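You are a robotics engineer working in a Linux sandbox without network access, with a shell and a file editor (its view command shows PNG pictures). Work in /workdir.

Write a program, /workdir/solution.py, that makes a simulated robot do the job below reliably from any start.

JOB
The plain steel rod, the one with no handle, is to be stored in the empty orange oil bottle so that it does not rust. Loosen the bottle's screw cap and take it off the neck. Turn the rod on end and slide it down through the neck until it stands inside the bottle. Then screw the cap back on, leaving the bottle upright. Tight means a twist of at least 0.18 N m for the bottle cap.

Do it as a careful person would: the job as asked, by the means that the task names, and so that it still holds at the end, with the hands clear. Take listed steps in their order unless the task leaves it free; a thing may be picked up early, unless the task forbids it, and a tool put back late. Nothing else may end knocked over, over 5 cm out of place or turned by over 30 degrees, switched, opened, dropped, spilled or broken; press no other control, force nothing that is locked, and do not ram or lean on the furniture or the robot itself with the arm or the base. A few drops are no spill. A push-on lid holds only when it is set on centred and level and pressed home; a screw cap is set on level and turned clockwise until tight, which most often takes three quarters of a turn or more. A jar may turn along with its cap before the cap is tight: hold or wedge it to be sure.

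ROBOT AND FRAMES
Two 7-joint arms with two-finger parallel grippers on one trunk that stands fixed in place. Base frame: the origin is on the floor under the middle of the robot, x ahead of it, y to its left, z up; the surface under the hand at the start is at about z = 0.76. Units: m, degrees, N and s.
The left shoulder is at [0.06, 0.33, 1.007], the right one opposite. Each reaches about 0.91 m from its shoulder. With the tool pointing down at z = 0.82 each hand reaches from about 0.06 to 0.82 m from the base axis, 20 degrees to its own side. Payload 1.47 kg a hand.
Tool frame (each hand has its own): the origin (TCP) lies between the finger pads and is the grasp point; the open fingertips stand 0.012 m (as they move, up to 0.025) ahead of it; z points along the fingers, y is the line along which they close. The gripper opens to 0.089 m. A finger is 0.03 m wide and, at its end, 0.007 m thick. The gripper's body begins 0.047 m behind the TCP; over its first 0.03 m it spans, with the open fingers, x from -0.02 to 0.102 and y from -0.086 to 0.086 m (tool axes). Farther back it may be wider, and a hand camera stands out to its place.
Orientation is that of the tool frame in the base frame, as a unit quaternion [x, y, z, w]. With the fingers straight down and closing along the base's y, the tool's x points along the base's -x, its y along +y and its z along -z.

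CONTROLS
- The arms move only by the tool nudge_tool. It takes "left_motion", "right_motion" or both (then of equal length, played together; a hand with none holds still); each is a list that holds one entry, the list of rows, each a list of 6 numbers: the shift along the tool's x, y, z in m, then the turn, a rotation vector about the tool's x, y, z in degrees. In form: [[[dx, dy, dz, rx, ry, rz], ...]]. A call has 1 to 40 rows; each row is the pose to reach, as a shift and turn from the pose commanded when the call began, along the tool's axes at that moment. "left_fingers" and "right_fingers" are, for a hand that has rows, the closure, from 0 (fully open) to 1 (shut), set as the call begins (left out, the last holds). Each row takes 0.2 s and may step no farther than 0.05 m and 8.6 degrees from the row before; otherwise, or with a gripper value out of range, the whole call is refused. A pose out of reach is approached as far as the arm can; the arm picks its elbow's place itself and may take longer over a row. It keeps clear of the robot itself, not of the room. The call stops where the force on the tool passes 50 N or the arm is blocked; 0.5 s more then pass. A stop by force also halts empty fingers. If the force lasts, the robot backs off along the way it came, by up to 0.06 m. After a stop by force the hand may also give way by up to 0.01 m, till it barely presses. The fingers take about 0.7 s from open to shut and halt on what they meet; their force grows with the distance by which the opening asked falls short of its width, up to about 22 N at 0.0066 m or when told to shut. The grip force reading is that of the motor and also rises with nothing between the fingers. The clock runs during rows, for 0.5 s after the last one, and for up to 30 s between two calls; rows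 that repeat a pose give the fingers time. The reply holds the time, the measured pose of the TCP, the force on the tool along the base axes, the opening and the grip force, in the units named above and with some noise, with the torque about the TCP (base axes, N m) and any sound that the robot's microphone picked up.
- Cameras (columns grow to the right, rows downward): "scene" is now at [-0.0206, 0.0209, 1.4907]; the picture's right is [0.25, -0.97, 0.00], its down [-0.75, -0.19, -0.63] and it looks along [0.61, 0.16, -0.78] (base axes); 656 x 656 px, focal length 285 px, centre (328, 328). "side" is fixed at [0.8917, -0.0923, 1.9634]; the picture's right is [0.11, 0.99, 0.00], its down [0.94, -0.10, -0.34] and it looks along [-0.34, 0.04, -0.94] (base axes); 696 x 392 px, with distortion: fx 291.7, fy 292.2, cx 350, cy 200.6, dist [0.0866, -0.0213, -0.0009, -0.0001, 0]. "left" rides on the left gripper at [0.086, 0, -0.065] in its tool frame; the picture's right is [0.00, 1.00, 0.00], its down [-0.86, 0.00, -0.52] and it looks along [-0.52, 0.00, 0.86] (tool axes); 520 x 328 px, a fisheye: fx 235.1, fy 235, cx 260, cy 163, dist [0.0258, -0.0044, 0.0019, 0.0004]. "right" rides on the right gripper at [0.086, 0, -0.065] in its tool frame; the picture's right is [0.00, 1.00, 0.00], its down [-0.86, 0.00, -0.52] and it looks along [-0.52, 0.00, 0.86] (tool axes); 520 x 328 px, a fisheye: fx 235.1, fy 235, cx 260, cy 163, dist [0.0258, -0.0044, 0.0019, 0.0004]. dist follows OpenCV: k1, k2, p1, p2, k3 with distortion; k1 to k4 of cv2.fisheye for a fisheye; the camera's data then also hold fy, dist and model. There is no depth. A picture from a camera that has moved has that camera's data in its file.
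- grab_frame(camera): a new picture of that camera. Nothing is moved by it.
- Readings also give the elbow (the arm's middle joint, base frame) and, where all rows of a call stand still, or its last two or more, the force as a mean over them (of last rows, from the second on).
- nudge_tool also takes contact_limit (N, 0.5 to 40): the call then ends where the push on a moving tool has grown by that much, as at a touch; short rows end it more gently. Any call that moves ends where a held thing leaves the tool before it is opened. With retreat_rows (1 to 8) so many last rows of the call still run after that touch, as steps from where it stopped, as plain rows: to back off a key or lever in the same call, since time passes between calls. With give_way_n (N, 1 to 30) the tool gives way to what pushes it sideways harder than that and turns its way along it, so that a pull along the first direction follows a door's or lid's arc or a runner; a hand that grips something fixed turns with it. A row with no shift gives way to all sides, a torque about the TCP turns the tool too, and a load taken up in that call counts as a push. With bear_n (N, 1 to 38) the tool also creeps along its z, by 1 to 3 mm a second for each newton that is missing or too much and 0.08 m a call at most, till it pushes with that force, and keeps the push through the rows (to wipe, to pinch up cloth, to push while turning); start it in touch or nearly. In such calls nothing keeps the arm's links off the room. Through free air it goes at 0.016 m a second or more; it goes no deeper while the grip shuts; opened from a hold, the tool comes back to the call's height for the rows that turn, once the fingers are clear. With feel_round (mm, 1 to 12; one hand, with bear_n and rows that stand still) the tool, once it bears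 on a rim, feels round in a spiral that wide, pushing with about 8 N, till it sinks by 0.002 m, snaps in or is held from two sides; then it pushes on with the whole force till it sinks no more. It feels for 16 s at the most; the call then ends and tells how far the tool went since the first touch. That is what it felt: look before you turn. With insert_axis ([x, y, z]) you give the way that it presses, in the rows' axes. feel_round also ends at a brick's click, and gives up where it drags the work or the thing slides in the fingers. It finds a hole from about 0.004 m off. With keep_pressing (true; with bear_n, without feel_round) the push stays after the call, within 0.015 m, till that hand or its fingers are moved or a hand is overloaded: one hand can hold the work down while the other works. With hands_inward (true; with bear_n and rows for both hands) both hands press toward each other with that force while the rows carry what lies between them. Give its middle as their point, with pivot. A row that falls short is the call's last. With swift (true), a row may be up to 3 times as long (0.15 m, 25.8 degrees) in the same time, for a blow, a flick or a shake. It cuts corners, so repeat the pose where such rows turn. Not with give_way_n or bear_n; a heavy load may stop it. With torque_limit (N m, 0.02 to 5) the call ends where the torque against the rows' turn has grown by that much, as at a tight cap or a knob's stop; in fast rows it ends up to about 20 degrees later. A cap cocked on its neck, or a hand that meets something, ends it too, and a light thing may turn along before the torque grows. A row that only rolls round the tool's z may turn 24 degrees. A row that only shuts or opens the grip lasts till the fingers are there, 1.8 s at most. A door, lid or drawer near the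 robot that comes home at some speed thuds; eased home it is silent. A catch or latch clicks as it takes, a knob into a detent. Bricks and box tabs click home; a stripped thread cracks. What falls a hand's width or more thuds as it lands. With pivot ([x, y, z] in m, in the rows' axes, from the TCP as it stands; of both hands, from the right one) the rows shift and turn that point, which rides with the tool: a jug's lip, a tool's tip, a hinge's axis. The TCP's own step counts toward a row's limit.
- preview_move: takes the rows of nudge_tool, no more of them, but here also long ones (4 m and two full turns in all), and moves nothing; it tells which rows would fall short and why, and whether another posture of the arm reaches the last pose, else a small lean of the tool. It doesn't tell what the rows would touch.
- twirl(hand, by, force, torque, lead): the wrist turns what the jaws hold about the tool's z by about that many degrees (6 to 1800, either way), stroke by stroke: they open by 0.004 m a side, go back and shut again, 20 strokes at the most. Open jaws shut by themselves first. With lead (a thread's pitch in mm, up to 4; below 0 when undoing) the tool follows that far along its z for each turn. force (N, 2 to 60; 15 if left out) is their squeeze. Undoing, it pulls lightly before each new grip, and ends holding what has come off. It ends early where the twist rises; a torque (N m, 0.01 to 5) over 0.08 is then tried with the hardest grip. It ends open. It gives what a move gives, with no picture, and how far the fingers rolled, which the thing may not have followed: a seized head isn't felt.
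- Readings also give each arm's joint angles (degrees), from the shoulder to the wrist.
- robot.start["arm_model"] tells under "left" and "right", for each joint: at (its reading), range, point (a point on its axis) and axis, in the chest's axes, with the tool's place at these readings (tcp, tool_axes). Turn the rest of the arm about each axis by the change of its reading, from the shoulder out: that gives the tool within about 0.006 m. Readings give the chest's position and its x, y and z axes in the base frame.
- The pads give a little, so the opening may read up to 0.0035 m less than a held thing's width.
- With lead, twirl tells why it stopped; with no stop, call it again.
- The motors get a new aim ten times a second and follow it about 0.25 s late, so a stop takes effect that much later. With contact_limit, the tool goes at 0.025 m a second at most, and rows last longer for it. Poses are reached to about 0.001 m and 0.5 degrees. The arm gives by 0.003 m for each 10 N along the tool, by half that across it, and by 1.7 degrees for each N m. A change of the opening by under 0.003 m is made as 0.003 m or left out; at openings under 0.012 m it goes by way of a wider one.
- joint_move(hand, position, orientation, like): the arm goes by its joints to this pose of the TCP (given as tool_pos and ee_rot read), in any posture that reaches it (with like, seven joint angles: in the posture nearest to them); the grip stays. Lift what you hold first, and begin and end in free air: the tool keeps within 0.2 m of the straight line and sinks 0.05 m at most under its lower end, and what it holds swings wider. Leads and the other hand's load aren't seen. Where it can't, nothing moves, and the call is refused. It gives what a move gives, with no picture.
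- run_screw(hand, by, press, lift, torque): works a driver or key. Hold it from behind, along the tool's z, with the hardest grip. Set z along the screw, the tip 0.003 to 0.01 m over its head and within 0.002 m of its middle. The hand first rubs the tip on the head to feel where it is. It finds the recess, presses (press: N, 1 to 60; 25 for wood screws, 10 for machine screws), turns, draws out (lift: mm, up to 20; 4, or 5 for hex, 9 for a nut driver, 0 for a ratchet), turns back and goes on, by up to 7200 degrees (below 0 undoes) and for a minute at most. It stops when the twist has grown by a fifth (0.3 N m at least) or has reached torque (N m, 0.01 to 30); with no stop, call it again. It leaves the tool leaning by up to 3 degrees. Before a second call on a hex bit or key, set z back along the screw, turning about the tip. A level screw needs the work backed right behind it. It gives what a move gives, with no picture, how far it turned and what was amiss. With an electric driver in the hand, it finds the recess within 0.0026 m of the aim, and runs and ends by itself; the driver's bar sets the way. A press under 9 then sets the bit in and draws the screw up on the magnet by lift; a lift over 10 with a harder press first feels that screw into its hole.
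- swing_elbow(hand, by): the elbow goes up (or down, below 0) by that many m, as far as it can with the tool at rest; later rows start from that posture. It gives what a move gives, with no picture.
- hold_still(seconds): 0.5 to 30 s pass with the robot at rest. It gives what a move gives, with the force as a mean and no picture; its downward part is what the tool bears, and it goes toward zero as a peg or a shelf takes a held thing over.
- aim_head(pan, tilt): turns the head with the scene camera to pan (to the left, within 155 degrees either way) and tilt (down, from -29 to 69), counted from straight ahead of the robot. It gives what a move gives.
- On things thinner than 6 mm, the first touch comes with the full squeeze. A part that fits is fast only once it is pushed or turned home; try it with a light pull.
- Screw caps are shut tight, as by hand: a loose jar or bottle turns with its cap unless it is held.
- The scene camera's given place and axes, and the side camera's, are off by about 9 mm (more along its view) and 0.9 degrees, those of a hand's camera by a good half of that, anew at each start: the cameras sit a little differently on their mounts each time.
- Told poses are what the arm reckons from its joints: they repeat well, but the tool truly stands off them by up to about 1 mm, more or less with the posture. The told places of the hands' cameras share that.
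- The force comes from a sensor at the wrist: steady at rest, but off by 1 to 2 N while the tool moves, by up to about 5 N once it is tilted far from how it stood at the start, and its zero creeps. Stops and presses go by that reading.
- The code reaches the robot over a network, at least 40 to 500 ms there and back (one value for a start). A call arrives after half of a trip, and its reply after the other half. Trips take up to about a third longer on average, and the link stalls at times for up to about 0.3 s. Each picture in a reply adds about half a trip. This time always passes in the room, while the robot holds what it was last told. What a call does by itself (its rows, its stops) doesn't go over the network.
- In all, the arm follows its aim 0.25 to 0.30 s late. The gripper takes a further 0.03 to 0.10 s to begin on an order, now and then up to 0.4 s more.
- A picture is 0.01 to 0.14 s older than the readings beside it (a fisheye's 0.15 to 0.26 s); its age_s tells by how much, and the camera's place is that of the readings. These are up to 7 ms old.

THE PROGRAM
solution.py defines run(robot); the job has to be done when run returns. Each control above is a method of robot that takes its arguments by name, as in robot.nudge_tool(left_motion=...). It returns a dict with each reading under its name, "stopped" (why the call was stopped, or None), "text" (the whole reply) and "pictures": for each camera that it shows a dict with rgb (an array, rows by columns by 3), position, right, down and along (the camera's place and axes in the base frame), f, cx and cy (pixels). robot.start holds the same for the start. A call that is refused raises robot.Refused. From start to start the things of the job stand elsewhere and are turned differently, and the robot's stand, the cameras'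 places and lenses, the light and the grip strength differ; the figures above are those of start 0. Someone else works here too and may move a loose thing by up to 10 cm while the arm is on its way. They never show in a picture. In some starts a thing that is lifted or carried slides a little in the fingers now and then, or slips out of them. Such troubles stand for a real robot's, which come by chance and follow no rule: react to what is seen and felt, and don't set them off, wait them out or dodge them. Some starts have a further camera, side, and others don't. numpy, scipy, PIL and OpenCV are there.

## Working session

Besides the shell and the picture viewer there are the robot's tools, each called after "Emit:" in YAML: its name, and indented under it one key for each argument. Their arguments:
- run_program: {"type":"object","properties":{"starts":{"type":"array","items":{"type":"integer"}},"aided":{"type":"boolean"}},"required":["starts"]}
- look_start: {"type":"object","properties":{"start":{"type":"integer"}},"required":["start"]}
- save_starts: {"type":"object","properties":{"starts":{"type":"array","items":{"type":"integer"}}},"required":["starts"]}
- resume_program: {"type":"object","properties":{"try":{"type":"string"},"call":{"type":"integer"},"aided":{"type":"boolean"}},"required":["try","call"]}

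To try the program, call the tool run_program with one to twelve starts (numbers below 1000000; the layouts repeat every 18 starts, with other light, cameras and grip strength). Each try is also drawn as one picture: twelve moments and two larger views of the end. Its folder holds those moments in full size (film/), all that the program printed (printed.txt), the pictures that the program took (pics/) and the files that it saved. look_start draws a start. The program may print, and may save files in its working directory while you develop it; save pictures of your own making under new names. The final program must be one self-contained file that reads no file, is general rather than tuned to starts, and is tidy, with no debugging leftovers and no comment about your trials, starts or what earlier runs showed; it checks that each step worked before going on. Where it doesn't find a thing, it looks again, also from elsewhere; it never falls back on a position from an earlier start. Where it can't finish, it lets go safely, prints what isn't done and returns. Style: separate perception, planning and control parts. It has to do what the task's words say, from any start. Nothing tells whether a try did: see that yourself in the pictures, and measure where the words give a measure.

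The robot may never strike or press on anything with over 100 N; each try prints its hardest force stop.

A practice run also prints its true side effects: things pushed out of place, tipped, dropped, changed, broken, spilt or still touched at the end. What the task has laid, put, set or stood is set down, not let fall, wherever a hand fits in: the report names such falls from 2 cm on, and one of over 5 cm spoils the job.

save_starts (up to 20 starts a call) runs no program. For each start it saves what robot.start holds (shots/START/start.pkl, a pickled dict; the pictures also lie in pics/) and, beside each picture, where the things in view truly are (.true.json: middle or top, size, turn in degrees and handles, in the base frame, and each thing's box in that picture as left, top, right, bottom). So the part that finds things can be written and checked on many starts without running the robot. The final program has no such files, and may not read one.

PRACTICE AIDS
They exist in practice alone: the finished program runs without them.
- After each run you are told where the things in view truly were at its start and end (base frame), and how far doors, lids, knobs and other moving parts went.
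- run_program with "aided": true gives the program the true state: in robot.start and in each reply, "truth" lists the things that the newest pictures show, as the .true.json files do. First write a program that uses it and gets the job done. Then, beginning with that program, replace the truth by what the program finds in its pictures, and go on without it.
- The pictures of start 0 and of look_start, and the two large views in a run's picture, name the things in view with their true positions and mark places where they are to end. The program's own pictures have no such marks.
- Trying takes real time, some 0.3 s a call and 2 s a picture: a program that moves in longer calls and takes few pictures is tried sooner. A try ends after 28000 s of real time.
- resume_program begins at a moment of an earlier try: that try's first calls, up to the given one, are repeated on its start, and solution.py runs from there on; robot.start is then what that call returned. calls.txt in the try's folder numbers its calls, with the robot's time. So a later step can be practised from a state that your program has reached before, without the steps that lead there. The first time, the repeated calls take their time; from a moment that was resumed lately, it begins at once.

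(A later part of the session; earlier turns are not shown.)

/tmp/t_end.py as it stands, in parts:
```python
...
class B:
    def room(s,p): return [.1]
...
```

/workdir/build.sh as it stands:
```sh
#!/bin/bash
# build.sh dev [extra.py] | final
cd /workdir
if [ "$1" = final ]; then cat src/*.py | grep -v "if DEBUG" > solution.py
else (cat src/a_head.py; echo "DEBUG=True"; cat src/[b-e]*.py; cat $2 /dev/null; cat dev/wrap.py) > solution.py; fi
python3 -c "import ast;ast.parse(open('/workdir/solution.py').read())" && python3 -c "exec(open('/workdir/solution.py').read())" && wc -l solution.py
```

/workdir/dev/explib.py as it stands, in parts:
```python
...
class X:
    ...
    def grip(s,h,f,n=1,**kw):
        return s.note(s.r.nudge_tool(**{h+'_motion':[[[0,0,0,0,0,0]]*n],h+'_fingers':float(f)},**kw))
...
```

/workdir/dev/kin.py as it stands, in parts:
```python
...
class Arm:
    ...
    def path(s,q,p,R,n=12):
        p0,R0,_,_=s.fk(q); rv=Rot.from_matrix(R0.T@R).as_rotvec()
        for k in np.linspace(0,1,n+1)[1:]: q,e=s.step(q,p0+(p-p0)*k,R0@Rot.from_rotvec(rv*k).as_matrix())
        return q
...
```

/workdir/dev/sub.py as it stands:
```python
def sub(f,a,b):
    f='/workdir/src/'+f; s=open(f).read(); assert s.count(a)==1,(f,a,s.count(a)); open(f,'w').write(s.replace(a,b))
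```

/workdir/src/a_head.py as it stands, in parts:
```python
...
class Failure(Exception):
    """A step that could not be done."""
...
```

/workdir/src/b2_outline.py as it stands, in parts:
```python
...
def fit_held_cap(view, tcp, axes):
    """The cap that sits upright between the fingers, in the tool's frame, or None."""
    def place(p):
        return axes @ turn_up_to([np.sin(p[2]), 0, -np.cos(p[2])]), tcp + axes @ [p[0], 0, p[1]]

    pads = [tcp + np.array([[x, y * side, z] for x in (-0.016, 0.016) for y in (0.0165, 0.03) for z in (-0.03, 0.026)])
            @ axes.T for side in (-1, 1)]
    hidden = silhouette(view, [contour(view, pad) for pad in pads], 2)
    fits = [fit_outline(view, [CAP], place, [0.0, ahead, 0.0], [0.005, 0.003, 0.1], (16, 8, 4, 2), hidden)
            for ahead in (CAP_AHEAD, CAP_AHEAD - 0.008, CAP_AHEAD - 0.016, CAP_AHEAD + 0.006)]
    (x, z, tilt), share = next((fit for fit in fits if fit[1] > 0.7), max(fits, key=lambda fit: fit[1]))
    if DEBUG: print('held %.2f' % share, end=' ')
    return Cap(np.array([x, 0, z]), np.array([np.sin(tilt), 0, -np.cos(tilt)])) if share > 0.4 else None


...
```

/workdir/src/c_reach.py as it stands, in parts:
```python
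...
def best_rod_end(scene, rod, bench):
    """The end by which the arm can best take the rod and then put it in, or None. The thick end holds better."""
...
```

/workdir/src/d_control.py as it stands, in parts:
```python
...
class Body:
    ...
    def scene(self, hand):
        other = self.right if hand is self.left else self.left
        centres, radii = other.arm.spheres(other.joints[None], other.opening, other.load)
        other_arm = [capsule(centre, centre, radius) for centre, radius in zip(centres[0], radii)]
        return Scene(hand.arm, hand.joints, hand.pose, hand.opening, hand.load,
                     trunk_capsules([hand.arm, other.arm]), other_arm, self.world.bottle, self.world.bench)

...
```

```bash
cd /workdir && cat src/c_reach.py src/d_control.py src/d_scout.py
```

```text
# ----------------------------------------------------------------------------------------------------------------
# Planning: grips and places
# ----------------------------------------------------------------------------------------------------------------

HEADINGS = np.arange(0.0, 360.0, 30.0)
HOLD_HEADINGS = np.arange(70.0, 141.0, 10.0)
CAP_LOAD = [[0.0, 0.0, CAP_AHEAD, 0.02]]
ROD_LOAD = [[-x, 0.0, ROD_AHEAD, 0.006] for x in np.linspace(0.03, ROD_HANG, 8)]


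def backed(hand_pose, distance):
    """The pose drawn back along its fingers."""
    return shifted(hand_pose, -tool_axes(hand_pose)[:, 2] * distance)


def turned(hand_pose, by):
    return hand_pose + [0.0, 0.0, 0.0, by, 0.0]


def top_grip(bottle, heading):
    """The grip from above on the bottle's cap, or on its bare neck."""
    return pose(bottle.foot + UP * (CAP_TOP + CAP_GRIP), heading)


def side_grip(bottle):
    """The level grip across the bottle's body, from its end on the robot's right."""
    heading = 100 + wrap(bottle.heading - 100, 180)
    return pose(bottle.foot + UP * HOLD_HEIGHT - unit(heading) * HOLD_SHORT, heading, 0)


def turn_for_hold(scene, bottle):
    """The least turn of the bottle after which the arm can hold it well, or None."""
    best, best_margin = None, 0.0
    for turn in sorted([0.0, *wrap(HOLD_HEADINGS - bottle.heading, 180)], key=abs):
        choice = Bottle(bottle.foot, bottle.heading + turn)
        grip = side_grip(choice)
        if HOLD_HEADINGS[0] - 1 < grip[3] < HOLD_HEADINGS[-1] + 1:
            route = plan_route(replace(scene, bottle=choice, other_arm=[]), [[backed(grip, 0.1), grip]], "bottle")
            if route and route.margin > best_margin + 0.05:
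                best, best_margin = turn, route.margin
            if best_margin > (0.7 if best else 0.4):
                break
    return best


def shift_aside(bottle, bench, points):
    """A short shift of the bottle over the bare bench that leaves a hand room round the points."""
    shifts = level_grid(np.zeros(3), (0.12, 0.12), 0.01).reshape(-1, 3)
    ways = shifts[:, None] * np.linspace(0, 1, 7)[:, None]
    gap = bottle.distance(points - ways[:, :, None]).min(2)
    room = bench.room(bottle.foot + ways).clip(0, 0.08)
    free = (gap >= gap[:, :1] - 0.002).all(1) & (room >= room[:, :1] - 0.005).all(1)
    score = gap[:, -1].clip(0, 0.11) - 0.3 * np.linalg.norm(shifts, axis=1)
    return shifts[np.where(free, score, -np.inf).argmax()]


def parking_spot(bottle, bench, rod):
    """A bare spot for the cap, to the left of the bottle and well inside the bench's edge."""
    spots = level_grid(on_table([WORK_AREA[0], bottle.foot[1] + 0.2]), (0.1, 0.12), 0.01).reshape(-1, 3)
    gap = np.minimum(bottle.distance(spots), np.linalg.norm(spots[:, None] - rod.points, axis=-1).min(1))
    detour = np.linalg.norm(spots - bottle.foot, axis=1) + 2 * np.maximum(spots[:, 0] - WORK_AREA[0], 0)
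    score = bench.room(spots).clip(0, 0.12) + 2 * gap.clip(0, 0.125) - 0.2 * detour
    return spots[score.argmax()]


def cap_grip(middle, heading, pitch=90.0):
    """The grip across the cap with this middle that keeps the fingertips off the table."""
    slant = np.radians(pitch)
    room = middle[2] - TABLE - 0.002 - FINGER_HALF_WIDTH * abs(np.cos(slant))
    return backed(pose(middle, heading, pitch), max(CAP_AHEAD, FINGERTIP - room / np.sin(slant)))


def cap_carries(cap, bottle):
    """Paths that take the upright cap, lift it straight up and carry it across to over the bottle."""
    paths = []
    for heading in HEADINGS:
        grip, over = cap_grip(cap.middle, heading), backed(top_grip(bottle, heading), CAP_HOVER)
        paths.append([backed(grip, 0.05), grip, backed(grip, over[2] - grip[2]), over])
    return paths


def cap_moves(cap, away):
    """Ways to bring the loose cap nearer to standing upright, best first: paths to it, pitch and headings to set it down.

    A quarter turn of the hand's pitch takes a cap from upside down onto its side, and from its side upright. Left on
    its side, it must not point at the bottle (away is the heading from that), for the hand leans that way to take it.
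    """
    def grips(headings, pitch):
        return [[backed(cap_grip(cap.middle, heading, pitch), back) for back in (0.05, 0.0)] for heading in headings]

    if cap.top[2] > 0.5:
        return [(grips(HEADINGS, 90), 90, HEADINGS)]
    if cap.top[2] < -0.5:
        return [(grips(HEADINGS, 112), 30, away + np.arange(-105, 106, 15)), (grips(HEADINGS, 90), 90, HEADINGS)]
    heading = heading_of(cap.top)
    return [(grips([heading], 112), 35, HEADINGS), (grips([heading, heading + 180], 90), 90, (away - 90, away + 90))]


def is_handy(cap, bottle):
    """Whether the cap stands upright, clear of the bottle and of the hand that is to hold the bottle."""
    return cap.top[2] > 0.5 and bottle.distance(cap.middle) > 0.07 and cap.middle[1] > bottle.foot[1] + 0.04


def rod_grip(rod, end):
    """The grip from above on one end of the lying rod, with the rod behind the tool's x."""
    heading = heading_of(rod.ends[end] - rod.ends[1 - end])
    return pose(on_table(rod.ends[end]) + unit(heading) * (FINGER_HALF_WIDTH - ROD_BITE) + UP * FINGERTIP, heading)


def insertions(bottle):
    """Paths that lower the hanging rod from over the bottle's mouth until the fingers are at its rim."""
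    rim = bottle.foot + UP * RIM_HEIGHT
    return [[pose(rim + UP * height - unit(heading) * ROD_AHEAD, heading, 0)
             for height in (ROD_HANG + 0.04, FINGER_HALF_WIDTH)] for heading in (75.0, 90.0, 105.0, 120.0)]


def best_rod_end(scene, rod, bench):
    """The end by which the arm can best take the rod and then put it in, or None. The thick end holds better."""
    scores = {}
    for end in (0, 1):
        grip = rod_grip(rod, end)
        there = plan_route(scene, [[backed(grip, 0.12), grip, backed(grip, 0.06)]], "table")
        loaded = there and replace(scene, joints=there.joints, at=backed(grip, 0.06), opening=0.01, load=ROD_LOAD)
        onward = loaded and plan_route(loaded, insertions(scene.bottle), "bottle")
        if onward:
            room = bench.room(grip[:3])[0]
            scores[end] = min(there.margin, onward.margin, 0.7) + 15 * min(room, 0.04) - 0.15 * end
    return max(scores, key=scores.get, default=None)

# ----------------------------------------------------------------------------------------------------------------
# Control: the robot
# ----------------------------------------------------------------------------------------------------------------

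class Hand:
    """One arm with its gripper. All hands share one dict of the robot's newest readings."""

    def __init__(self, robot, readings, name):
        self.robot, self.readings, self.name = robot, readings, name
        self.arm = Arm(robot.start, name)
        self.mount = np.zeros(6)            # how its camera sits off the told place
        self.load = []                      # spheres that cover what it holds

    def read(self, what):
        return np.array(self.readings[f"{self.name}_{what}"], float)

    @property
    def position(self):
        return self.read("tool_pos")

    @property
    def axes(self):
        return Rotation.from_quat(self.read("ee_rot")).as_matrix()

    @property
    def pose(self):
        x, y, z = self.axes.T
        return pose(self.position, heading_of([-y[1], y[0]]), np.degrees(np.arctan2(-z[2], x[2])))

    @property
    def joints(self):
        return np.radians(self.read("joint angles"))

    @property
    def opening(self):
        return float(self.read("width"))

    def call(self, control, **arguments):
        reply = getattr(self.robot, control)(**arguments)
        self.readings.update(reply)
        return reply

    def nudge(self, rows, opening=None, **options):
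        options[f"{self.name}_motion"] = [np.asarray(rows, float).tolist()]
        if opening is not None:
            options[f"{self.name}_fingers"] = float(np.clip(1 - opening / FULL_OPENING, 0, 1))
        return self.call("nudge_tool", **options)

    def rows_to(self, poses):
        position, axes = self.position, self.axes
        turns = Rotation.from_matrix(axes.T @ tool_axes(poses)).as_rotvec(degrees=True)
        return np.hstack([(poses[:, :3] - position) @ axes, turns])

    def glide(self, waypoints, step=0.035, **options):
        """Go along the waypoints, at most step a row, easing in and out. Gives why it was stopped, or None."""
        waypoints = np.array(waypoints, float)
        waypoints[:, 3] += 360 * np.round((self.pose[3] - waypoints[0, 3]) / 360)
        waypoints = np.vstack([self.pose, waypoints])
        run = np.r_[0, np.cumsum(leg_lengths(waypoints) + 1e-9)]
        calls = int(np.ceil(run[-1] / min(0.8, 24 * step)))
        for begin, end in zip(*[np.linspace(0, run[-1], calls + 1)[k:] for k in (0, 1)]):
            count = int(np.ceil(1.5 * (end - begin) / step))
            share = np.linspace(0, 1, count + 1)[1:]
            at = np.r_[begin + (end - begin) * share ** 2 * (3 - 2 * share), end]
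            poses = np.column_stack([np.interp(at, run, column) for column in waypoints.T])
            stopped = self.nudge(self.rows_to(poses), **options)["stopped"]
            if stopped:
                return stopped
        return None

    def move(self, *waypoints, step=0.035):
        """Go along the waypoints through free air, and make sure of having arrived."""
        stopped = self.glide(waypoints, step)
        off = np.linalg.norm(self.position - waypoints[-1][:3])
        if not stopped and 0.001 < off < 0.02:
            stopped = self.glide(waypoints[-1:], step)
            off = np.linalg.norm(self.position - waypoints[-1][:3])
        if stopped and "left the tool" in stopped:
            raise Failure(f"what the {self.name} hand held has slipped out")
        if stopped or off > 0.004:
            raise Failure(f"the {self.name} hand did not get where it was sent ({stopped or 'out of reach'})")

    def feel(self, goal, force=4.0, step=0.003):
        """Go slowly toward the goal. True where a touch ended the move."""
        return self.glide([goal], step, contact_limit=force) is not None

    def open(self, opening=FULL_OPENING):
        self.nudge(np.zeros((1, 6)), opening)
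        self.load = []

    def shut(self):
        self.nudge(np.zeros((2, 6)), 0.0)

    def holds(self, widths):
        return widths[0] < self.opening < widths[1] and self.read("grip_force") > 8

    def look(self):
        self.call("hold_still", seconds=0.5)
        return View(self.call("grab_frame", camera=self.name)["pictures"][self.name], self.mount)


@dataclass
class World:
    """What is known of the things."""
    bench: Bench = None
    bottle: Bottle = None
    capped: bool = True
    cap_spot: np.ndarray = None     # where the loose cap was last known
    rod: Rod = None                 # as it was last seen lying
    rod_spot: np.ndarray = None     # where it was last known
    rod_inside: bool = False


class Body:
    """Both arms and the head, and their moves through free air."""

    def __init__(self, robot, world):
        self.robot, self.world = robot, world
        readings = dict(robot.start)
        self.left, self.right = self.hands = [Hand(robot, readings, name) for name in ("left", "right")]

    def scene(self, hand):
        other = self.right if hand is self.left else self.left
        centres, radii = other.arm.spheres(other.joints[None], other.opening, other.load)
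        other_arm = [capsule(centre, centre, radius) for centre, radius in zip(centres[0], radii)]
        return Scene(hand.arm, hand.joints, hand.pose, hand.opening, hand.load,
                     trunk_capsules([hand.arm, other.arm]), other_arm, self.world.bottle, self.world.bench)

    def travel(self, hand, paths, at_work=None):
        """Go to the start of one of the paths, from which the arm can go on along it. Gives that path."""
        route = plan_route(self.scene(hand), paths, at_work)
        if route is None:
            raise NoWay(f"the {hand.name} hand has no free way")
        hand.move(*route.waypoints, step=0.022 if hand.load else 0.035)
        return paths[route.path]

    def home(self, hand):
        """The hand's resting pose, on its own side and away from the bottle."""
        side = 1 if hand is self.left else -1
        aside = max(0.42, side * self.world.bottle.foot[1] + 0.24) if self.world.bottle else 0.42
        return pose([0.38, side * aside, TABLE + 0.33], 180 + side * 80)

    def go_home(self, hand):
        """Go to the resting pose, and take a roomy posture there."""
        home = self.home(hand)
        try:
            self.travel(hand, [[pose(home[:3], heading)] for heading in (home[3], hand.pose[3])])
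        except NoWay:
            self.travel(hand, [[pose(home[:3], heading, pitch)] for heading in HEADINGS[::2] for pitch in (0, 45, 90)])
        like = hand.arm.solve(np.radians(HOME_POSTURE), home)
        if np.abs(like - hand.joints).max() > 0.2:
            with suppress(self.robot.Refused):
                hand.call("joint_move", hand=hand.name, position=home[:3].tolist(), like=np.degrees(like).tolist(),
                          orientation=Rotation.from_matrix(tool_axes(home)).as_quat().tolist())

    def clear_hands(self):
        """Send both hands home; one that is hemmed in by the other goes last."""
        try:
            self.go_home(self.right)
        except NoWay:
            self.go_home(self.left)
            self.go_home(self.right)
        else:
            self.go_home(self.left)

    def look_from(self, hand, poses):
        """The hand's view from one of these poses, or None where it can get to none of them."""
        try:
            self.travel(hand, [[one] for one in poses])
        except NoWay:
            return None
        return hand.look()

    def look_down(self, hand, point):
        return self.look_from(hand, [pose(point, heading) for heading in (hand.pose[3], *HEADINGS[::2])])

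    def aim_head(self, point):
        direction = point - HEAD_PIVOT
        self.robot.aim_head(pan=heading_of(direction),
                            tilt=float(np.degrees(np.arctan2(-direction[2], np.hypot(*direction[:2])))))

    def head_picture(self):
        return self.robot.grab_frame(camera="scene")["pictures"]["scene"]

# ----------------------------------------------------------------------------------------------------------------
# Control: taking the cameras to the things
# ----------------------------------------------------------------------------------------------------------------

# Poses from which a hand's camera is calibrated: shift (ahead, outward, up) and outward turn from home, and pitch.
CALIBRATION_POSES = ((-0.02, 0.0, -0.03, 0, 90), (-0.02, 0.0, -0.19, 0, 90), (0.02, -0.06, -0.03, -70, 110),
                     (0.02, -0.04, -0.01, 90, 70), (-0.02, -0.06, 0.0, 20, 65))
SEARCH_SPOTS = [on_table([x, y]) for x in (0.34, 0.5) for y in (-0.42, -0.2, 0.02, 0.24, 0.46)]


def spots_round(point):
    """Where to look for a thing that was last known at this point: there first, then ever farther off."""
    ring = [point + unit(heading) * 0.14 for heading in (90.0, 270.0, 0.0)]
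    return [point, *ring, *sorted(SEARCH_SPOTS, key=lambda spot: np.linalg.norm(spot - point))]


class Scout:
    """Looks for the things, measures them, and keeps the world up to date."""

    def __init__(self, body, world):
        self.body, self.world = body, world
        self.left, self.right = body.hands

    def survey(self):
        """Find the bottle, calibrate the hands' cameras, and map the bench."""
        self.body.clear_hands()
        self.search_bottle()
        views = self.calibrate_camera(self.left) + self.calibrate_camera(self.right) + [self.search_rod()]
        self.body.go_home(self.right)
        self.world.bench = Bench(views + [self.measure_bottle()], self.world.bottle)

    def calibrate_camera(self, hand):
        """Set the mount of the hand's camera. Gives the views taken for it."""
        home = self.body.home(hand)
        side = np.sign(home[1])
        for shift in ([0.0, 0.0, 0.0], [0.02, -0.05 * side, 0.0]):
            poses = [pose(home[:3] + shift + [ahead, side * outward, up], home[3] + side * turn, pitch)
                     for ahead, outward, up, turn, pitch in CALIBRATION_POSES]
            pictures = [view.picture for view in (self.body.look_from(hand, [one]) for one in poses) if view]
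            mount = calibrate(pictures) if len(pictures) > 2 else None
            if mount is not None:
                hand.mount = mount
                break
        return [View(picture, hand.mount) for picture in pictures]

    def bottle_views(self):
        for aside in (0.0, 0.25, -0.25):
            self.body.aim_head(WORK_AREA + [0.0, aside, 0.1])
            yield View(self.body.head_picture())
        for hand, side in zip(self.body.hands, (1, -1)):
            yield self.body.look_from(hand, [pose([0.36, 0.2 * side, TABLE + 0.36], 180 - 60 * side)])

    def search_bottle(self):
        """Find the bottle roughly, wherever it stands."""
        for view in self.bottle_views():
            bottle = view and find_bottle(view, WORK_AREA, (0.25, 0.45), self.world.capped)
            if bottle:
                self.world.bottle = bottle
                return
        raise NotFound("the bottle is not seen standing on the bench")

    def measure_bottle(self):
        """Measure the bottle from straight above it. Gives that view."""
        world = self.world
        for height in (0.09, 0.09, 0.13, 0.09, 0.13):
            view = self.body.look_down(self.left, world.bottle.foot + UP * (CAP_TOP + height))
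            seen = view and refind_bottle(view, world.bottle, world.capped)
            if seen is None:
                self.body.clear_hands()
                self.search_bottle()
                continue
            off, world.bottle = np.linalg.norm(seen.foot - world.bottle.foot), seen
            if off < 0.03:
                return view
        raise Failure("the bottle can't be made out from above")

    def confirm_bottle(self, view):
        """Make sure from this view that the bottle still stands where it did."""
        known = self.world.bottle
        seen = refind_bottle(view, known, self.world.capped)
        self.world.bottle = seen or known
        if seen is None or np.linalg.norm(seen.foot - known.foot) > 0.008 or abs(wrap(seen.heading - known.heading, 180)) > 6:
            raise Failure("the bottle is not where it stood")

    def watch_neck(self):
        """Fix the head on the open bottle's neck. Gives its view, aligned on the bottle, with both hands away."""
        self.measure_bottle()
        self.body.clear_hands()
        self.body.aim_head(self.world.bottle.foot + UP * RIM_HEIGHT)
        picture = self.body.head_picture()
        mount = align(picture, self.world.bottle)
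        if mount is None:
            raise Failure("the head doesn't see the bottle where the hand did")
        return View(picture, mount)

    def search_rod(self):
        """Find the lying rod, wherever it is. Gives the view that shows it."""
        world = self.world
        for spot in spots_round(world.rod_spot):
            view = self.body.look_from(self.right, [pose(spot + UP * 0.29, heading) for heading in (150, 180, 210)])
            rod = view and find_rod(view, spot, 0.22)
            if rod:
                world.rod, world.rod_spot = rod, on_table(rod.ends.mean(0))
                return view
        raise NotFound("the rod is not seen on the bench")

    def search_cap(self):
        """Find the loose cap roughly, wherever it is."""
        world = self.world
        for spot in spots_round(world.cap_spot):
            view = self.body.look_down(self.left, spot + UP * 0.27)
            cap = view and find_cap(view, spot, 0.35, world.bottle)
            if cap:
                return cap
        raise NotFound("the cap is not seen on the bench")

    def measure_cap(self):
        """The loose cap and how it lies, seen from nearby: if it lies on its side, along its axis."""
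        cap = Cap(self.world.cap_spot + UP * CAP_HEIGHT / 2, UP)
        for _ in range(5):
            self.world.cap_spot = on_table(cap.middle)
            on_side = abs(cap.top[2]) < 0.5
            headings = heading_of(cap.top) + np.array([0, 180]) if on_side else HEADINGS
            for height in (0.1, 0.24):
                poses = [backed(pose(cap.middle, heading, 105 if on_side else 90), height) for heading in headings]
                view = self.body.look_from(self.left, poses)
                seen = view and find_cap(view, self.world.cap_spot, 0.15, self.world.bottle)
                if seen:
                    break
            if seen and np.linalg.norm(seen.middle - cap.middle) < 0.02 and abs(seen.top @ cap.top) > 0.9:
                return seen
            cap = seen or self.search_cap()
        raise Failure("the cap can't be made out")
```

```bash
cd /workdir && cat src/e_job.py; cat dev/wrap.py
```

```text
# ----------------------------------------------------------------------------------------------------------------
# Control: the job
# ----------------------------------------------------------------------------------------------------------------

TIGHT_TORQUE = 0.3          # N m, well over what counts as tight and within what the fingers can pass on
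TOP_OPENING = 0.06
ROD_OPENING = 0.036


class Job:
    """The job's steps. Each begins by looking how things stand, so that it can be tried again after a mishap."""

    def __init__(self, robot):
        self.world = World(rod_spot=WORK_AREA - [0.02, 0.2, 0.0])
        self.body = Body(robot, self.world)
        self.scout = Scout(self.body, self.world)
        self.left, self.right = self.body.hands
        self.own_shift, self.own_turn = np.zeros(3), 0.0    # by which the robot has moved the bottle
        self.tight_height = None                            # of the cap's top before it was loosened

    # The steps.

    def open_bottle(self):
        if self.is_capped():
            self.hold_bottle()
            self.tight_height = self.tight_height or cap_height(self.right.look(), self.world.bottle)
            self.take_cap_off()
            self.release_bottle()
            if self.is_capped():
                raise Failure("the cap is still on the neck")

    def store_rod(self):
        world = self.world
        if not world.rod_inside and np.linalg.norm(world.rod_spot - world.bottle.foot) < 0.025:
            try:
                self.scout.search_rod()
            except NotFound:
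                print("The rod slipped over the mouth and is nowhere on the bench, so it is taken to have dropped in.")
                world.rod_inside = True
        if not world.rod_inside:
            before = self.scout.watch_neck()
            self.take_rod()
            self.body.travel(self.right, insertions(world.bottle), "bottle")
            known = world.bottle
            if not any(self.lower_rod(self.aim_rod(known, before), before) for _ in range(3)):
                raise Failure("the rod did not go into the mouth")

    def close_bottle(self):
        self.body.go_home(self.right)
        if self.is_capped():
            self.hold_bottle()
        else:
            cap = self.ready_cap()
            self.hold_bottle()
            try:
                self.take_cap(cap, cap_carries(cap, self.world.bottle))
            except NoWay:
                self.take_cap(cap, [path[:2] for path in cap_carries(cap, self.world.bottle)])
            self.seat_cap()
        self.tighten_cap()
        self.release_bottle()

    def put_bottle_back(self):
        if np.linalg.norm(self.own_shift) > 0.01 or abs(self.own_turn) > 10:
            self.body.go_home(self.right)
            self.scout.measure_bottle()
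            self.move_bottle(-self.own_shift, -self.own_turn)

    def let_go(self):
        """Set down what the hands carry, open them and draw them back."""
        world, left, right = self.world, self.left, self.right
        for hand in self.body.hands:
            hand.call("hold_still", seconds=1.0)
        if left.load:
            world.cap_spot = on_table(left.position)
            if left.holds(CAP_WIDTHS):
                left.glide([backed(left.pose, 0.03)], 0.01)
                self.set_cap_down()
        if right.load:
            world.rod_spot = on_table(backed(right.pose, -ROD_AHEAD))
            if right.holds(ROD_WIDTHS):
                self.lay_rod_down()
        for hand in self.body.hands:
            hand.open(max(hand.opening + 0.015, ROD_OPENING))
            hand.glide([shifted(hand.pose, UP * 0.004), shifted(backed(hand.pose, 0.08), UP * 0.004)], 0.02)
        self.body.clear_hands()

    # The bottle.

    def is_capped(self):
        """Whether the cap is on the neck: by sight, and also by touch where that is not as expected."""
        view = self.scout.measure_bottle()
        if (find_mouth(view, self.world.bottle) is None) != self.world.capped:
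            self.grip_top()
            self.world.capped = self.left.holds(CAP_WIDTHS)
            self.release_top()
        return self.world.capped

    def grip_top(self, shift=np.zeros(3), turn=0.0):
        """Grip the cap or the bare neck from above, in a posture that can then shift and turn so much."""
        left, world = self.left, self.world
        grips = [top_grip(world.bottle, heading) for heading in HEADINGS]
        left.open(TOP_OPENING)
        path = self.body.travel(left, [[backed(grip, 0.04), grip, turned(shifted(grip, shift), turn)] for grip in grips], "bottle")
        self.scout.confirm_bottle(left.look())
        grip = top_grip(world.bottle, path[0][3])
        left.move(backed(grip, 0.035))
        if left.feel(grip, step=0.005):
            raise Failure("a finger met the top of the bottle")
        left.shut()
        if not left.holds(NECK_WIDTHS):
            raise Failure("the fingers missed the bottle's neck")

    def release_top(self):
        self.left.open(TOP_OPENING)
        self.left.move(backed(self.left.pose, 0.08))

    def move_bottle(self, shift, turn):
        """Lift the bottle by its top just off the table, shift and turn it, and set it down."""
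        left = self.left
        self.grip_top(shift, turn)
        start = left.pose
        goal = turned(shifted(start, shift), turn)
        try:
            left.move(backed(start, 0.004), backed(goal, 0.004), step=0.015)
            left.feel(backed(goal, -0.001), 3)
        finally:
            self.own_shift += on_table(left.position) - on_table(start)
            self.own_turn += wrap(left.pose[3] - start[3])
        self.world.bottle = Bottle(self.world.bottle.foot + shift, self.world.bottle.heading + turn)
        self.release_top()
        self.scout.measure_bottle()

    def make_room(self, points):
        """Move the bottle away from a thing that lies too close to it to be taken."""
        self.scout.measure_bottle()
        shift = shift_aside(self.world.bottle, self.world.bench, points)
        if np.linalg.norm(shift) < 0.01:
            raise NoWay("it lies where the hand can't get at it")
        self.move_bottle(shift, 0.0)

    def hold_bottle(self):
        """Hold the bottle's body with the right hand, having turned the bottle to suit that hand if need be."""
        right, world = self.right, self.world
        right.open()
        turn = turn_for_hold(self.body.scene(right), world.bottle)
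        if turn is None:
            self.make_room(world.bottle.foot[None] + 0.07 * unit(heading_of(world.bottle.foot - WORK_AREA)))
            raise NoWay("the bottle stood where the right hand could not get round it")
        if turn:
            self.move_bottle(np.zeros(3), turn)
        grip = side_grip(world.bottle)
        self.body.travel(right, [[backed(grip, 0.1), grip]], "bottle")
        for back in (0.045, 0.0):
            self.scout.confirm_bottle(right.look())
            right.move(backed(side_grip(world.bottle), back), step=0.012)
        right.open(BODY_WIDTHS[1])
        right.shut()
        if not right.holds(BODY_WIDTHS):
            raise Failure("the fingers missed the bottle's body")

    def release_bottle(self):
        self.right.open()
        self.right.move(backed(self.right.pose, 0.1), step=0.02)

    # The cap.

    def take_cap_off(self):
        """Unscrew the cap of the held bottle, and set it on the bench."""
        left = self.left
        self.grip_top()
        left.call("twirl", hand=left.name, by=-900, lead=-3, force=20, torque=1.0)
        left.shut()
        self.world.cap_spot = self.world.bottle.foot
        if left.feel(backed(left.pose, 0.025), 6, 0.004) or not left.holds(CAP_WIDTHS):
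            raise Failure("the cap did not come away")
        left.load, self.world.capped = CAP_LOAD, False
        left.move(backed(left.pose, 0.015), step=0.01)
        self.set_cap_down()

    def set_cap_down(self, pitch=90.0, headings=HEADINGS):
        """Set the held cap on a bare spot, with the hand at this pitch and one of these headings."""
        left, world = self.left, self.world
        spot = parking_spot(world.bottle, world.bench, world.rod)
        lows = [backed(pose(spot + UP * CAP_HEIGHT / 2, heading, pitch), CAP_AHEAD) for heading in headings]
        _, low = self.body.travel(left, [[shifted(low, UP * 0.045), low] for low in lows], "table")
        left.feel(shifted(low, -UP * 0.005), 3, 0.004)
        left.open(TOP_OPENING)
        world.cap_spot = spot
        left.move(shifted(backed(left.pose, 0.05), UP * 0.02))

    def take_cap(self, cap, paths):
        """Pick up the loose cap along one of these paths, whose second pose is the grip."""
        left, world = self.left, self.world
        left.open(TOP_OPENING)
        grip = self.body.travel(left, paths, "table")[1]
        seen = find_cap(left.look(), world.cap_spot, 0.05, world.bottle)
        if seen is None or np.linalg.norm(seen.middle - cap.middle) > 0.008:
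            raise Failure("the cap is not where it lay")
        grip = shifted(grip, on_table(seen.middle) - on_table(cap.middle))
        left.move(backed(grip, 0.035))
        if left.feel(grip, 3, 0.004) and np.linalg.norm(left.position - grip[:3]) > 0.005:
            raise Failure("a finger met something on its way round the cap")
        left.shut()
        if not left.holds(CAP_WIDTHS):
            raise Failure("the fingers missed the cap")
        left.load = CAP_LOAD
        left.move(shifted(left.pose, UP * 0.04), step=0.01)

    def ready_cap(self):
        """Get the cap to stand upright on the bench, where it can be taken while the bottle is held. Gives it."""
        world = self.world
        for _ in range(6):
            cap = self.scout.measure_cap()
            if is_handy(cap, world.bottle):
                return cap
            away = heading_of(parking_spot(world.bottle, world.bench, world.rod) - world.bottle.foot)
            for paths, pitch, headings in cap_moves(cap, away):
                with suppress(NoWay):
                    self.take_cap(cap, paths)
                if self.left.load:
                    self.set_cap_down(pitch, headings)
                    break
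            else:
                self.make_room(cap.middle[None])
        raise Failure("the cap can't be stood upright")

    def seat_cap(self):
        """Set the held cap level on the neck of the held bottle, and let go of it there."""
        left, world = self.left, self.world
        grips = [top_grip(world.bottle, heading) for heading in HEADINGS]
        path = self.body.travel(left, [[backed(grip, CAP_HOVER), grip] for grip in grips], "bottle")
        view = left.look()
        self.scout.confirm_bottle(view)
        held, mouth = fit_held_cap(view, left.position, left.axes), find_mouth(view, world.bottle)
        if held is None or abs(held.middle[0]) > 0.007 or abs(held.top[0]) > 0.15:
            raise Failure("the cap sits askew in the fingers")
        if mouth is None:
            raise Failure("the bottle's mouth is not clear")
        seated = pose(mouth - UP * CAP_SEAT - left.axes @ held.middle, path[0][3])
        left.move(backed(seated, 0.02), step=0.01)
        left.feel(backed(seated, -0.002), 4, 0.002)
        if left.position[2] > seated[2] + 0.006 and left.holds(CAP_WIDTHS):
            left.nudge(np.zeros((10, 6)), bear_n=6, feel_round=4)
        if left.position[2] > seated[2] + 0.006 or not left.holds(CAP_WIDTHS):
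            raise Failure("the cap did not go onto the neck")
        world.capped = True
        self.release_top()

    def tighten_cap(self):
        """Screw down the cap that sits on the held bottle, and see that it ends as low as it sat at first."""
        left = self.left
        self.grip_top(turn=-330)
        for _ in range(3):
            rolls = np.outer(np.linspace(4, 110, 27), [0, 0, 0, 0, 0, 1])
            if left.nudge(rolls, bear_n=5, torque_limit=0.2)["stopped"]:
                break
        reply = left.call("twirl", hand=left.name, by=540, lead=3, force=20, torque=TIGHT_TORQUE)
        self.release_top()
        height = cap_height(self.right.look(), self.world.bottle)
        if height is None or abs(height - (self.tight_height or CAP_TOP)) > 0.0015:
            self.take_cap_off()
            raise Failure("the cap did not run down its thread")
        if "rose to the torque" not in reply["text"]:
            raise Failure("the cap did not come tight")

    # The rod.

    def reach_over_rod(self):
        """Bring the right hand over the end by which to take the rod, and measure the rod. Gives that end."""
        right, world = self.right, self.world
        self.scout.search_rod()
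        for _ in range(4):
            rod = world.rod
            end = best_rod_end(self.body.scene(right), rod, world.bench)
            if end is None:
                self.body.go_home(right)
                self.make_room(rod.points)
                raise NoWay("the rod lay where it could not be taken")
            grip = rod_grip(rod, end)
            over = shifted(backed(grip, 0.12), -unit(grip[3]) * 0.055)
            self.body.travel(right, [[over, backed(grip, 0.08), grip]], "table")
            seen = find_rod(right.look(), world.rod_spot, 0.13)
            if seen is None:
                self.scout.search_rod()
                continue
            world.rod, world.rod_spot = seen, on_table(seen.ends.mean(0))
            if rod.is_near(seen, 0.03, 0.015):
                return int(np.linalg.norm(seen.ends - rod.ends[end], axis=1).argmin())
        raise Failure("the rod can't be made out")

    def approach_rod(self):
        """Bring the open fingers just over the rod's end, and make sure that it still lies there. Gives the grip."""
        right, world, doubted = self.right, self.world, None
        for _ in range(4):
            end = self.reach_over_rod()
            grip = rod_grip(world.rod, end)
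            right.move(backed(grip, 0.08), backed(grip, 0.035))
            seen = find_rod(right.look(), world.rod_spot, 0.04)
            if seen and world.rod.is_near(seen, 0.02, 0.008) or doubted and world.rod.is_near(doubted, 0.01, 0.006):
                return grip
            doubted = world.rod
            right.move(backed(grip, 0.12))
        raise Failure("the rod is not where it lay")

    def take_rod(self):
        right = self.right
        right.open(ROD_OPENING)
        grip = self.approach_rod()
        if right.feel(backed(grip, -0.004), 3) and right.position[2] > grip[2] + 0.004:
            raise Failure("a finger met something on its way round the rod")
        right.move(backed(right.pose, 0.0006))
        right.shut()
        if not right.holds(ROD_WIDTHS):
            raise Failure("the fingers missed the rod")
        right.load = ROD_LOAD
        right.move(backed(right.pose, 0.06), step=0.01)

    def lay_rod_down(self):
        """Lay the held rod back where it was taken from."""
        right, rod = self.right, self.world.rod
        grips = [rod_grip(rod, end) for end in (0, 1)]
        right.glide([shifted(right.pose, UP * 0.04)], 0.015)
        _, grip = self.body.travel(right, [[backed(grip, 0.06), grip] for grip in grips], "table")
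        right.feel(backed(grip, -0.002), 3, 0.004)
        self.world.rod_spot = on_table(rod.ends.mean(0))

    def bottle_shift(self, view, before):
        """How far the head sees the bottle to have moved between two views."""
        now, then = (refind_bottle(one, self.world.bottle, False) for one in (view, before))
        if now is None or then is None:
            raise Failure("the head has lost sight of the bottle")
        return now.foot - then.foot

    def aim_rod(self, known, before):
        """Bring the hanging rod in line with the mouth of the bottle, as known before. Gives its downward direction."""
        right, world = self.right, self.world
        for _ in range(7):
            view = View(self.body.head_picture(), before.mount)
            world.bottle = Bottle(known.foot + self.bottle_shift(view, before), known.heading)
            ahead = unit(right.pose[3])
            hanging = find_hanging_rod(view, before, right.position + right.axes[:, 2] * ROD_AHEAD, ahead, ROD_HANG)
            if hanging is None or not right.holds(ROD_WIDTHS):
                raise Failure("the rod is not seen hanging from the fingers")
            grip, down = hanging
            rim = world.bottle.foot + UP * RIM_HEIGHT
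            miss = rim - grip - down * (rim[2] - grip[2]) / down[2]
            lean = np.degrees(np.arcsin(down @ ahead))
            if np.linalg.norm(miss) < 0.0025 and abs(lean) < 4:
                return down
            if abs(lean) < 4:
                right.move(shifted(right.pose, 0.8 * miss), step=0.015)
            else:
                right.move(shifted(right.pose, on_table(rim) - on_table(grip)) + [0, 0, 0, 0, lean], step=0.015)
        raise Failure("the rod can't be brought in line with the mouth")

    def lower_rod(self, down, before):
        """Slide the rod down through the neck until the fingers are at the rim, and let it go.

        Gives False, with the rod back where it hung, if it does not find the mouth.
        """
        right, world = self.right, self.world
        start = right.pose
        depth = (TABLE + RIM_HEIGHT + FINGER_HALF_WIDTH + 0.0015 - start[2]) / down[2]
        aimed = View(self.body.head_picture(), before.mount)
        if (right.feel(shifted(start, down * (depth - ROD_HANG + 0.045)), 3)
                or np.linalg.norm(self.bottle_shift(View(self.body.head_picture(), before.mount), aimed)) > 0.008):
            right.move(start, step=0.01)
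            return False
        right.load, world.rod_inside = [], True
        right.feel(shifted(start, down * depth), 3, 0.005)
        right.open(ROD_OPENING)
        right.move(shifted(right.pose, UP * 0.02), shifted(backed(right.pose, 0.08), UP * 0.03))
        return True


def persevere(robot, job, name, step, tries):
    """Do a step, letting go and beginning it anew after each mishap. Gives whether it was done."""
    searches = 2
    while tries and searches:
        try:
            step()
            return True
        except (Failure, robot.Refused) as trouble:
            print(f"While trying to {name}: {trouble}.")
            tries, searches = tries - 1, searches - isinstance(trouble, NotFound)
        try:
            job.let_go()
        except (Failure, robot.Refused) as trouble:
            print(f"While letting go: {trouble}.")
    return False


def run(robot):
    job = Job(robot)
    steps = [("find the things", job.scout.survey, 2), ("take the cap off", job.open_bottle, 6),
             ("put the rod in", job.store_rod, 10), ("screw the cap back on", job.close_bottle, 10),
             ("put the bottle back as it stood", job.put_bottle_back, 3), ("clear the hands", job.body.clear_hands, 2)]
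    for number, step in enumerate(steps):
        if not persevere(robot, job, *step):
            print("Not done:", "; ".join(name for name, _, _ in steps[number:]))
            return
    print("The rod is in the bottle, and the cap is tight.")

import pickle as _pk, traceback as _tb
np.set_printoptions(precision=4, suppress=True, linewidth=200)
_MODEL={'left': {'at': [57.25, -41.27, -19.25, 108.76, -13.4, 110.41, -142.22], 'range': [[-175.0, 175.0], [-116.0, 118.0], [-175.0, 175.0], [-3.0, 181.0], [-175.0, 175.0], [-95.0, 178.0], [-175.0, 175.0]], 'point': [[0.06, 0.33, 0.0], [0.06, 0.33, 0.0], [-0.0445, 0.4926, 0.2202], [-0.0098, 0.4706, 0.2529], [0.2342, 0.3041, 0.4428], [0.2342, 0.3041, 0.4428], [0.2941, 0.2575, 0.3457]], 'axis': [[0.0, 0.0, -1.0], [0.8411, 0.5409, 0.0], [0.3568, -0.5548, -0.7516], [0.66, 0.7191, -0.2175], [-0.7408, 0.5746, -0.348], [0.613, 0.7901, -0.0003], [0.0008, -0.0002, 1.0]], 'slides': [False, False, False, False, False, False, False], 'tcp': [0.294, 0.2576, 0.1959], 'tool_axes': [[-1.0, 0.0004, 0.0008], [0.0004, 1.0, 0.0002], [-0.0008, 0.0002, -1.0]]}, 'right': {'at': [108.02, -36.13, -80.27, 90.57, -35.73, 95.19, -153.77], 'range': [[-175.0, 175.0], [-116.0, 118.0], [-175.0, 175.0], [-3.0, 181.0], [-175.0, 175.0], [-95.0, 178.0], [-175.0, 175.0]], 'point': [[0.06, -0.33, 0.0], [0.06, -0.33, 0.0], [0.1134, -0.4943, 0.2367], [0.1604, -0.4715, 0.2419], [0.4812, -0.3638, 0.3359], [0.4812, -0.3638, 0.3359], [0.5495, -0.3302, 0.239]], 'axis': [[0.0, 0.0, 1.0], [-0.951, -0.3093, 0.0], [0.1823, -0.5607, 0.8077], [-0.4069, 0.7048, 0.5811], [0.8932, 0.4401, 0.0916], [-0.442, 0.897, -0.0006], [0.0013, 0.0, -1.0]], 'slides': [False, False, False, False, False, False, False], 'tcp': [0.5497, -0.3302, 0.0892], 'tool_axes': [[-1.0, 0.0, -0.0013], [0.0,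 1.0, 0.0], [0.0013, 0.0, -1.0]]}}
class _Truth:
    things={}; tag='start'; log=[]; t=0; lastpos={}
    def get(s,n):
        t=s.things.get(n); return t and {k:v for k,v in t.items() if k in('centre','yaw','tilt','foot_top_z','seen')}
    def bottle(s):
        t=s.things['oil bottle']; return Bottle(np.array([*t['centre'][:2],0.76]),t['yaw'])
    def rod(s):
        t=s.things['steel rod']; c=np.array(t['centre']); u=unit(float(t['yaw']))*ROD_LENGTH/2; return Rod(np.array([c-u,c+u]))
T=_Truth()
def TAG(t): T.tag=t
_LOG=[]
def LOG(*a): _LOG.append(' '.join(map(str,('[%.0f]'%T.t,)+a)))
class _Proxy:
    def __init__(s,r): s.r=r; s.start=dict(r.start); s.start.setdefault('arm_model',_MODEL); s.Refused=r.Refused; s.note('start',{},r.start)
    def note(s,name,kw,rep):
        T.t=rep.get('t',T.t)
        for t in rep.get('truth') or []: T.things[t['name']]=dict(t,seen=T.t)
        e={k:v for k,v in rep.items() if k not in('pictures','truth','text')}
        e['truth']={t['name']:t for t in rep.get('truth') or [] if t['name'] in('oil bottle','bottle cap','steel rod')}
        e['pictures']={c:dict({k:v for k,v in p.items() if k!='rgb'},png=cv2.imencode('.png',np.ascontiguousarray(p['rgb']))[1].tobytes()) for c,p in rep.get('pictures',{}).items()}
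        e['call']=name; e['tag']=T.tag; T.log.append(e)
        tail=[l for l in rep.get('text','').split('\n') if ': [' not in l and not l.startswith(('t:','left_','right_','taken'))]
        tail=[l[:100] for l in tail if 'as much as was asked' not in l and 'amount asked' not in l]
        if tail and name not in('start','twirl'): LOG('   reply',name,tail)
    def __getattr__(s,name):
        def f(**kw):
            if len(T.log)>900: raise RuntimeError('dev call limit')
            rep=getattr(s.r,name)(**kw); s.note(name,kw,rep); return rep
        return f
import io as _io, contextlib as _cl, functools as _ft, time as _tm
def _err(name,out):
    try:
        if out is None: return 'NONE'
        if isinstance(out,Bottle):
            b=T.bottle(); return 'at %s h%.0f err %s %.1f'%(out.foot[:2].round(3),out.heading,((out.foot-b.foot)[:2]*1000).round(1),wrap(out.heading-b.heading,180))
        if isinstance(out,Rod):
            r=T.rod(); u=(r.ends[1]-r.ends[0])/ROD_LENGTH; d=out.ends.mean(0)-r.ends.mean(0)
            return 'at %s err along %.1f across %.1f turn %.1f'%(out.ends[:,:2].round(3).tolist(),1000*d@u,1000*np.cross(u,d)[2],wrap(heading_of(out.ends[1]-out.ends[0])-heading_of(u)))
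        if name=='find_cap':
            c=T.things['bottle cap']; return 'at %s top %s err %s tilt %s'%(out.middle.round(3),out.top.round(2),(1000*(out.middle-c['centre'])).round(1),c.get('tilt'))
        if name=='find_mouth': return 'err %s'%((out-T.bottle().foot)[:2]*1000).round(1)
    except KeyError: pass
    if isinstance(out,Bottle): return 'at %s h%.0f'%(out.foot[:2].round(3),out.heading)
    if isinstance(out,Rod): return 'at %s'%out.ends[:,:2].round(3).tolist()
    if isinstance(out,Route): return "margin %.2f len %.2f %s"%(out.margin,leg_lengths(out.waypoints).sum(),out.waypoints.round(2).tolist())
    return str(out).replace('array','').replace('\n',' ')
_DEPTH=[0]
def _watch(name):
    f=globals()[name]
    def g(*a,**k):
        buf=_io.StringIO(); _DEPTH[0]+=1
        try:
            with _cl.redirect_stdout(buf): out=f(*a,**k)
        finally: _DEPTH[0]-=1
        if not _DEPTH[0] and not(name=="plan_route" and out and out.margin>.45 and not a[0].load): LOG('     #%d %s: %s | %s'%(len(T.log)-1,name,_err(name,out),buf.getvalue().replace('\n',' ')[:120]))
        return out
    globals()[name]=g
for _n in 'calibrate find_bottle refind_bottle align find_mouth find_cap fit_held_cap cap_height find_rod find_hanging_rod plan_route turn_for_hold best_rod_end shift_aside parking_spot'.split(): _watch(_n)
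def _trace(cls,name):
    f=getattr(cls,name)
    def g(self,*a,**k):
        old=T.tag; T.tag=name
        if cls is Job: LOG('#%d %s'%(len(T.log)-1,name))
        try: return f(self,*a,**k)
        except Failure as e:
            if not hasattr(e,'told'): e.told=1; LOG('FAIL in',name,e,'| cap',T.get('bottle cap'),'rod',T.get('steel rod'))
            raise
        finally: T.tag=old
    setattr(cls,name,g)
for _c in (Job,Scout):
    for _n,_f in list(vars(_c).items()):
        if callable(_f) and _n not in('__init__','bottle_views'): _trace(_c,_n)
_feel,_shut,_call=Hand.feel,Hand.shut,Hand.call
def _f(s,g,*a,**k):
    o=_feel(s,g,*a,**k); LOG('     feel',s.name,o,'short by',((s.position-g[:3])*1000).round(1),s.read('contact_force')); return o
def _s(s): _shut(s); LOG('     shut',s.name,s.opening,s.read('grip_force'))
def _c(s,control,**k):
    r=_call(s,control,**k)
    if control=='twirl' or 'bear_n' in k: LOG('     ',control,r['text'].split('\n')[-3:] if control=='twirl' else '',r['stopped'],s.pose.round(4),s.read('ft_torque'),s.read('contact_force'))
    return r
Hand.feel,Hand.shut,Hand.call=_f,_s,_c
_run=run
def run(robot):
    try: _run(_Proxy(robot))
    except Exception: LOG(_tb.format_exc()); print(_tb.format_exc()[-300:])
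    open('log.txt','w').write('\n'.join(_LOG)+'\n')
    _pk.dump(T.log,open('log.pkl','wb'))
```

```bash
cd /workdir && cat dev/t_held.py | head -40; grep -n "FAIL\|feel" runs/020_start15/log.txt | cut -c1-220 | head -40
```

```text
import sys,re; sys.path.insert(0,'/workdir/dev')
import see
from see import *
S=[]
for f in sorted(glob.glob('/workdir/runs/0*/log.txt')):
    d=f.split('/')[-2]; r='%d_%s'%(int(d[:3]),d.split('start')[1]); txt=open(f).read(); m=re.search(r'calibrate: \[(.*?)\]',txt)
    for k in re.finditer(r'#(\d+) fit_held_cap.*\n.*\n(.*)',txt):
        e,p=pics(r,[k[1]],['left'])[0]
        if 'bottle cap' in e['truth']: S.append((r,e,View(p,np.array(m[1].split(),float)),k[2][:70]))
def ev(f,show=True):
    R=[]
    for r,e,v,nx in S:
        ax=Rotation.from_quat(e['left_ee_rot']).as_matrix(); t=(np.array(e['truth']['bottle cap']['centre'])-e['left_tool_pos'])@ax
        c=f(v,np.array(e['left_tool_pos']),ax); R.append([*(1000*(c.middle-t)),c.top[0]])
        if show: print(r,e['i'],'true',(1000*t).round(1),'err',np.round(R[-1],2),nx)
    R=np.array(R); print('mean',R.mean(0).round(2),'sd',R.std(0).round(2),'max',np.abs(R).max(0).round(2))
if __name__=='__main__': ev(fit_held_cap)
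19:[131]      feel left False short by [-0.2  0.   0.2] [ 0.   0.2 -0.6]
23:[160]      feel left False short by [ 0.1 -0.4  0.5] [ 0.4  0.2 -0.7]
27:[176]      feel left True short by [-0.1 -0.1  5.3] [0.1 0.2 0. ]
47:[278]      feel right True short by [-0.1 -0.4 18.6] [-0.8 -0.9  1.1]
48:[278] FAIL in take_rod a finger met something on its way round the rod | cap {'centre': [0.43, 0.217, 0.77], 'yaw': -99.0, 'tilt': 0, 'foot_top_z': [0.76, 0.78], 'seen': 262.8} rod {'centre': [0.532, -0.222, 0.765], '
60:[340]      feel right True short by [ 0.8 -1.   3.6] [ 0.3 -0.8  0. ]
63:[345] FAIL in take_rod what the right hand held has slipped out | cap {'centre': [0.43, 0.217, 0.77], 'yaw': -99.0, 'tilt': 0, 'foot_top_z': [0.76, 0.78], 'seen': 344.6} rod {'centre': [0.532, -0.222, 0.765], 'yaw': 1
75:[400]      feel right True short by [0.4 0.2 3.6] [ 0.1 -0.2 -0.2]
79:[410] FAIL in store_rod what the right hand held has slipped out | cap {'centre': [0.43, 0.217, 0.77], 'yaw': -99.0, 'tilt': 0, 'foot_top_z': [0.76, 0.78], 'seen': 410.5} rod {'centre': [0.456, -0.087, 0.765], 'yaw': 
91:[475]      feel right True short by [0.7 0.4 2.8] [-0.2 -0.5 -0.1]
104:[512]      feel right False short by [ 0.  -0.4  0.6] [ 4.   3.9 -5.7]
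108:[522]      feel right False short by [ 0.6  0.2 -0.4] [ 3.8  4.4 -5.9]
123:[584]      feel left False short by [-0.2  0.6  0.4] [ 0.4 -0.4  0. ]
130:[597] FAIL in seat_cap the cap sits askew in the fingers | cap {'centre': [0.389, 0.03, 1.023], 'yaw': -129.0, 'tilt': 0, 'foot_top_z': [1.013, 1.033], 'seen': 597.3} rod {'centre': [0.383, 0.019, 0.85], 'yaw': 75.0,
135:[615]      feel left True short by [0.8 0.4 5.7] [ 0.1 -0.3  0.6]
149:[685]      feel left False short by [-0.4  0.7  0.5] [ 0.1 -0.2  0.3]
156:[705]      feel left True short by [-0.3  0.2  2.2] [ 0.9 -0.5  0.2]
162:[730]      feel left False short by [ 0.5  0.8 -0.5] [ 0.4 -0.4 -0.1]
```

```bash
cd /workdir && python3 - <<'E'
import sys; sys.path.insert(0,'dev')
from sub import sub
sub('b2_outline.py',"[0.005, 0.003, 0.1]","[0.005, 0.003, 0.015]")
sub('e_job.py',"abs(held.top[0]) > 0.15","abs(held.top[0]) > 0.2")
sub('e_job.py',"ROD_OPENING = 0.036","ROD_OPENING = 0.03")
sub('c_reach.py','''def best_rod_end(scene, rod, bench):
    """The end by which the arm can best take the rod and then put it in, or None. The thick end holds better."""''','''def best_rod_end(scene, rod, blocked):
    """The end by which the arm can best take the rod and then put it in, or None.

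    The thick end holds better. A spot where the fingers were blocked before is the last choice.
    """''')
sub('c_reach.py','''            room = bench.room(grip[:3])[0]
            scores[end] = min(there.margin, onward.margin, 0.7) + 15 * min(room, 0.04) - 0.15 * end''','''            room = scene.bench.room(grip[:3])[0]
            scores[end] = min(there.margin, onward.margin, 0.7) + 25 * min(room, 0.04) - 0.15 * end
            scores[end] -= sum(np.linalg.norm(spot - grip[:3]) < 0.02 for spot in blocked)''')
sub('e_job.py',"best_rod_end(self.body.scene(right), rod, world.bench)","best_rod_end(self.body.scene(right), rod, self.blocked)")
sub('e_job.py','''        self.tight_height = None                            # of the cap's top before it was loosened
''','''        self.tight_height = None                            # of the cap's top before it was loosened
        self.blocked = []                                   # grips on the rod that the fingers could not get to
''')
sub('e_job.py','''            raise Failure("a finger met something on its way round the rod")''','''            self.blocked.append(grip[:3])
            raise Failure("a finger met something on its way round the rod")''')
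E
./build.sh dev && python3 dev/t_held.py | tail -3; python3 -m pyflakes --version; python3 -m pylint --version; python3 -m flake8 --version
```

```text
1801 solution.py
20_16 158 true [-0.6 -0.4 16.5] err [-0.64  0.41  1.86 -0.  ] [349]      feel left True short by [ 0.4  0.  13.9] [-0.5 -0.2  0.9]
20_17 311 true [ 1.4 -0.7 16.9] err [-1.16  0.71  1.16 -0.  ] [710]      feel left True short by [0.3 0.1 1.6] [0.  0.1 1.1]
mean [-0.4   0.08  0.63  0.01] sd [0.88 0.4  0.8  0.03] max [2.   0.88 1.86 0.09]
python3.13: No module named pyflakes
python3.13: No module named pylint
python3.13: No module named flake8
```

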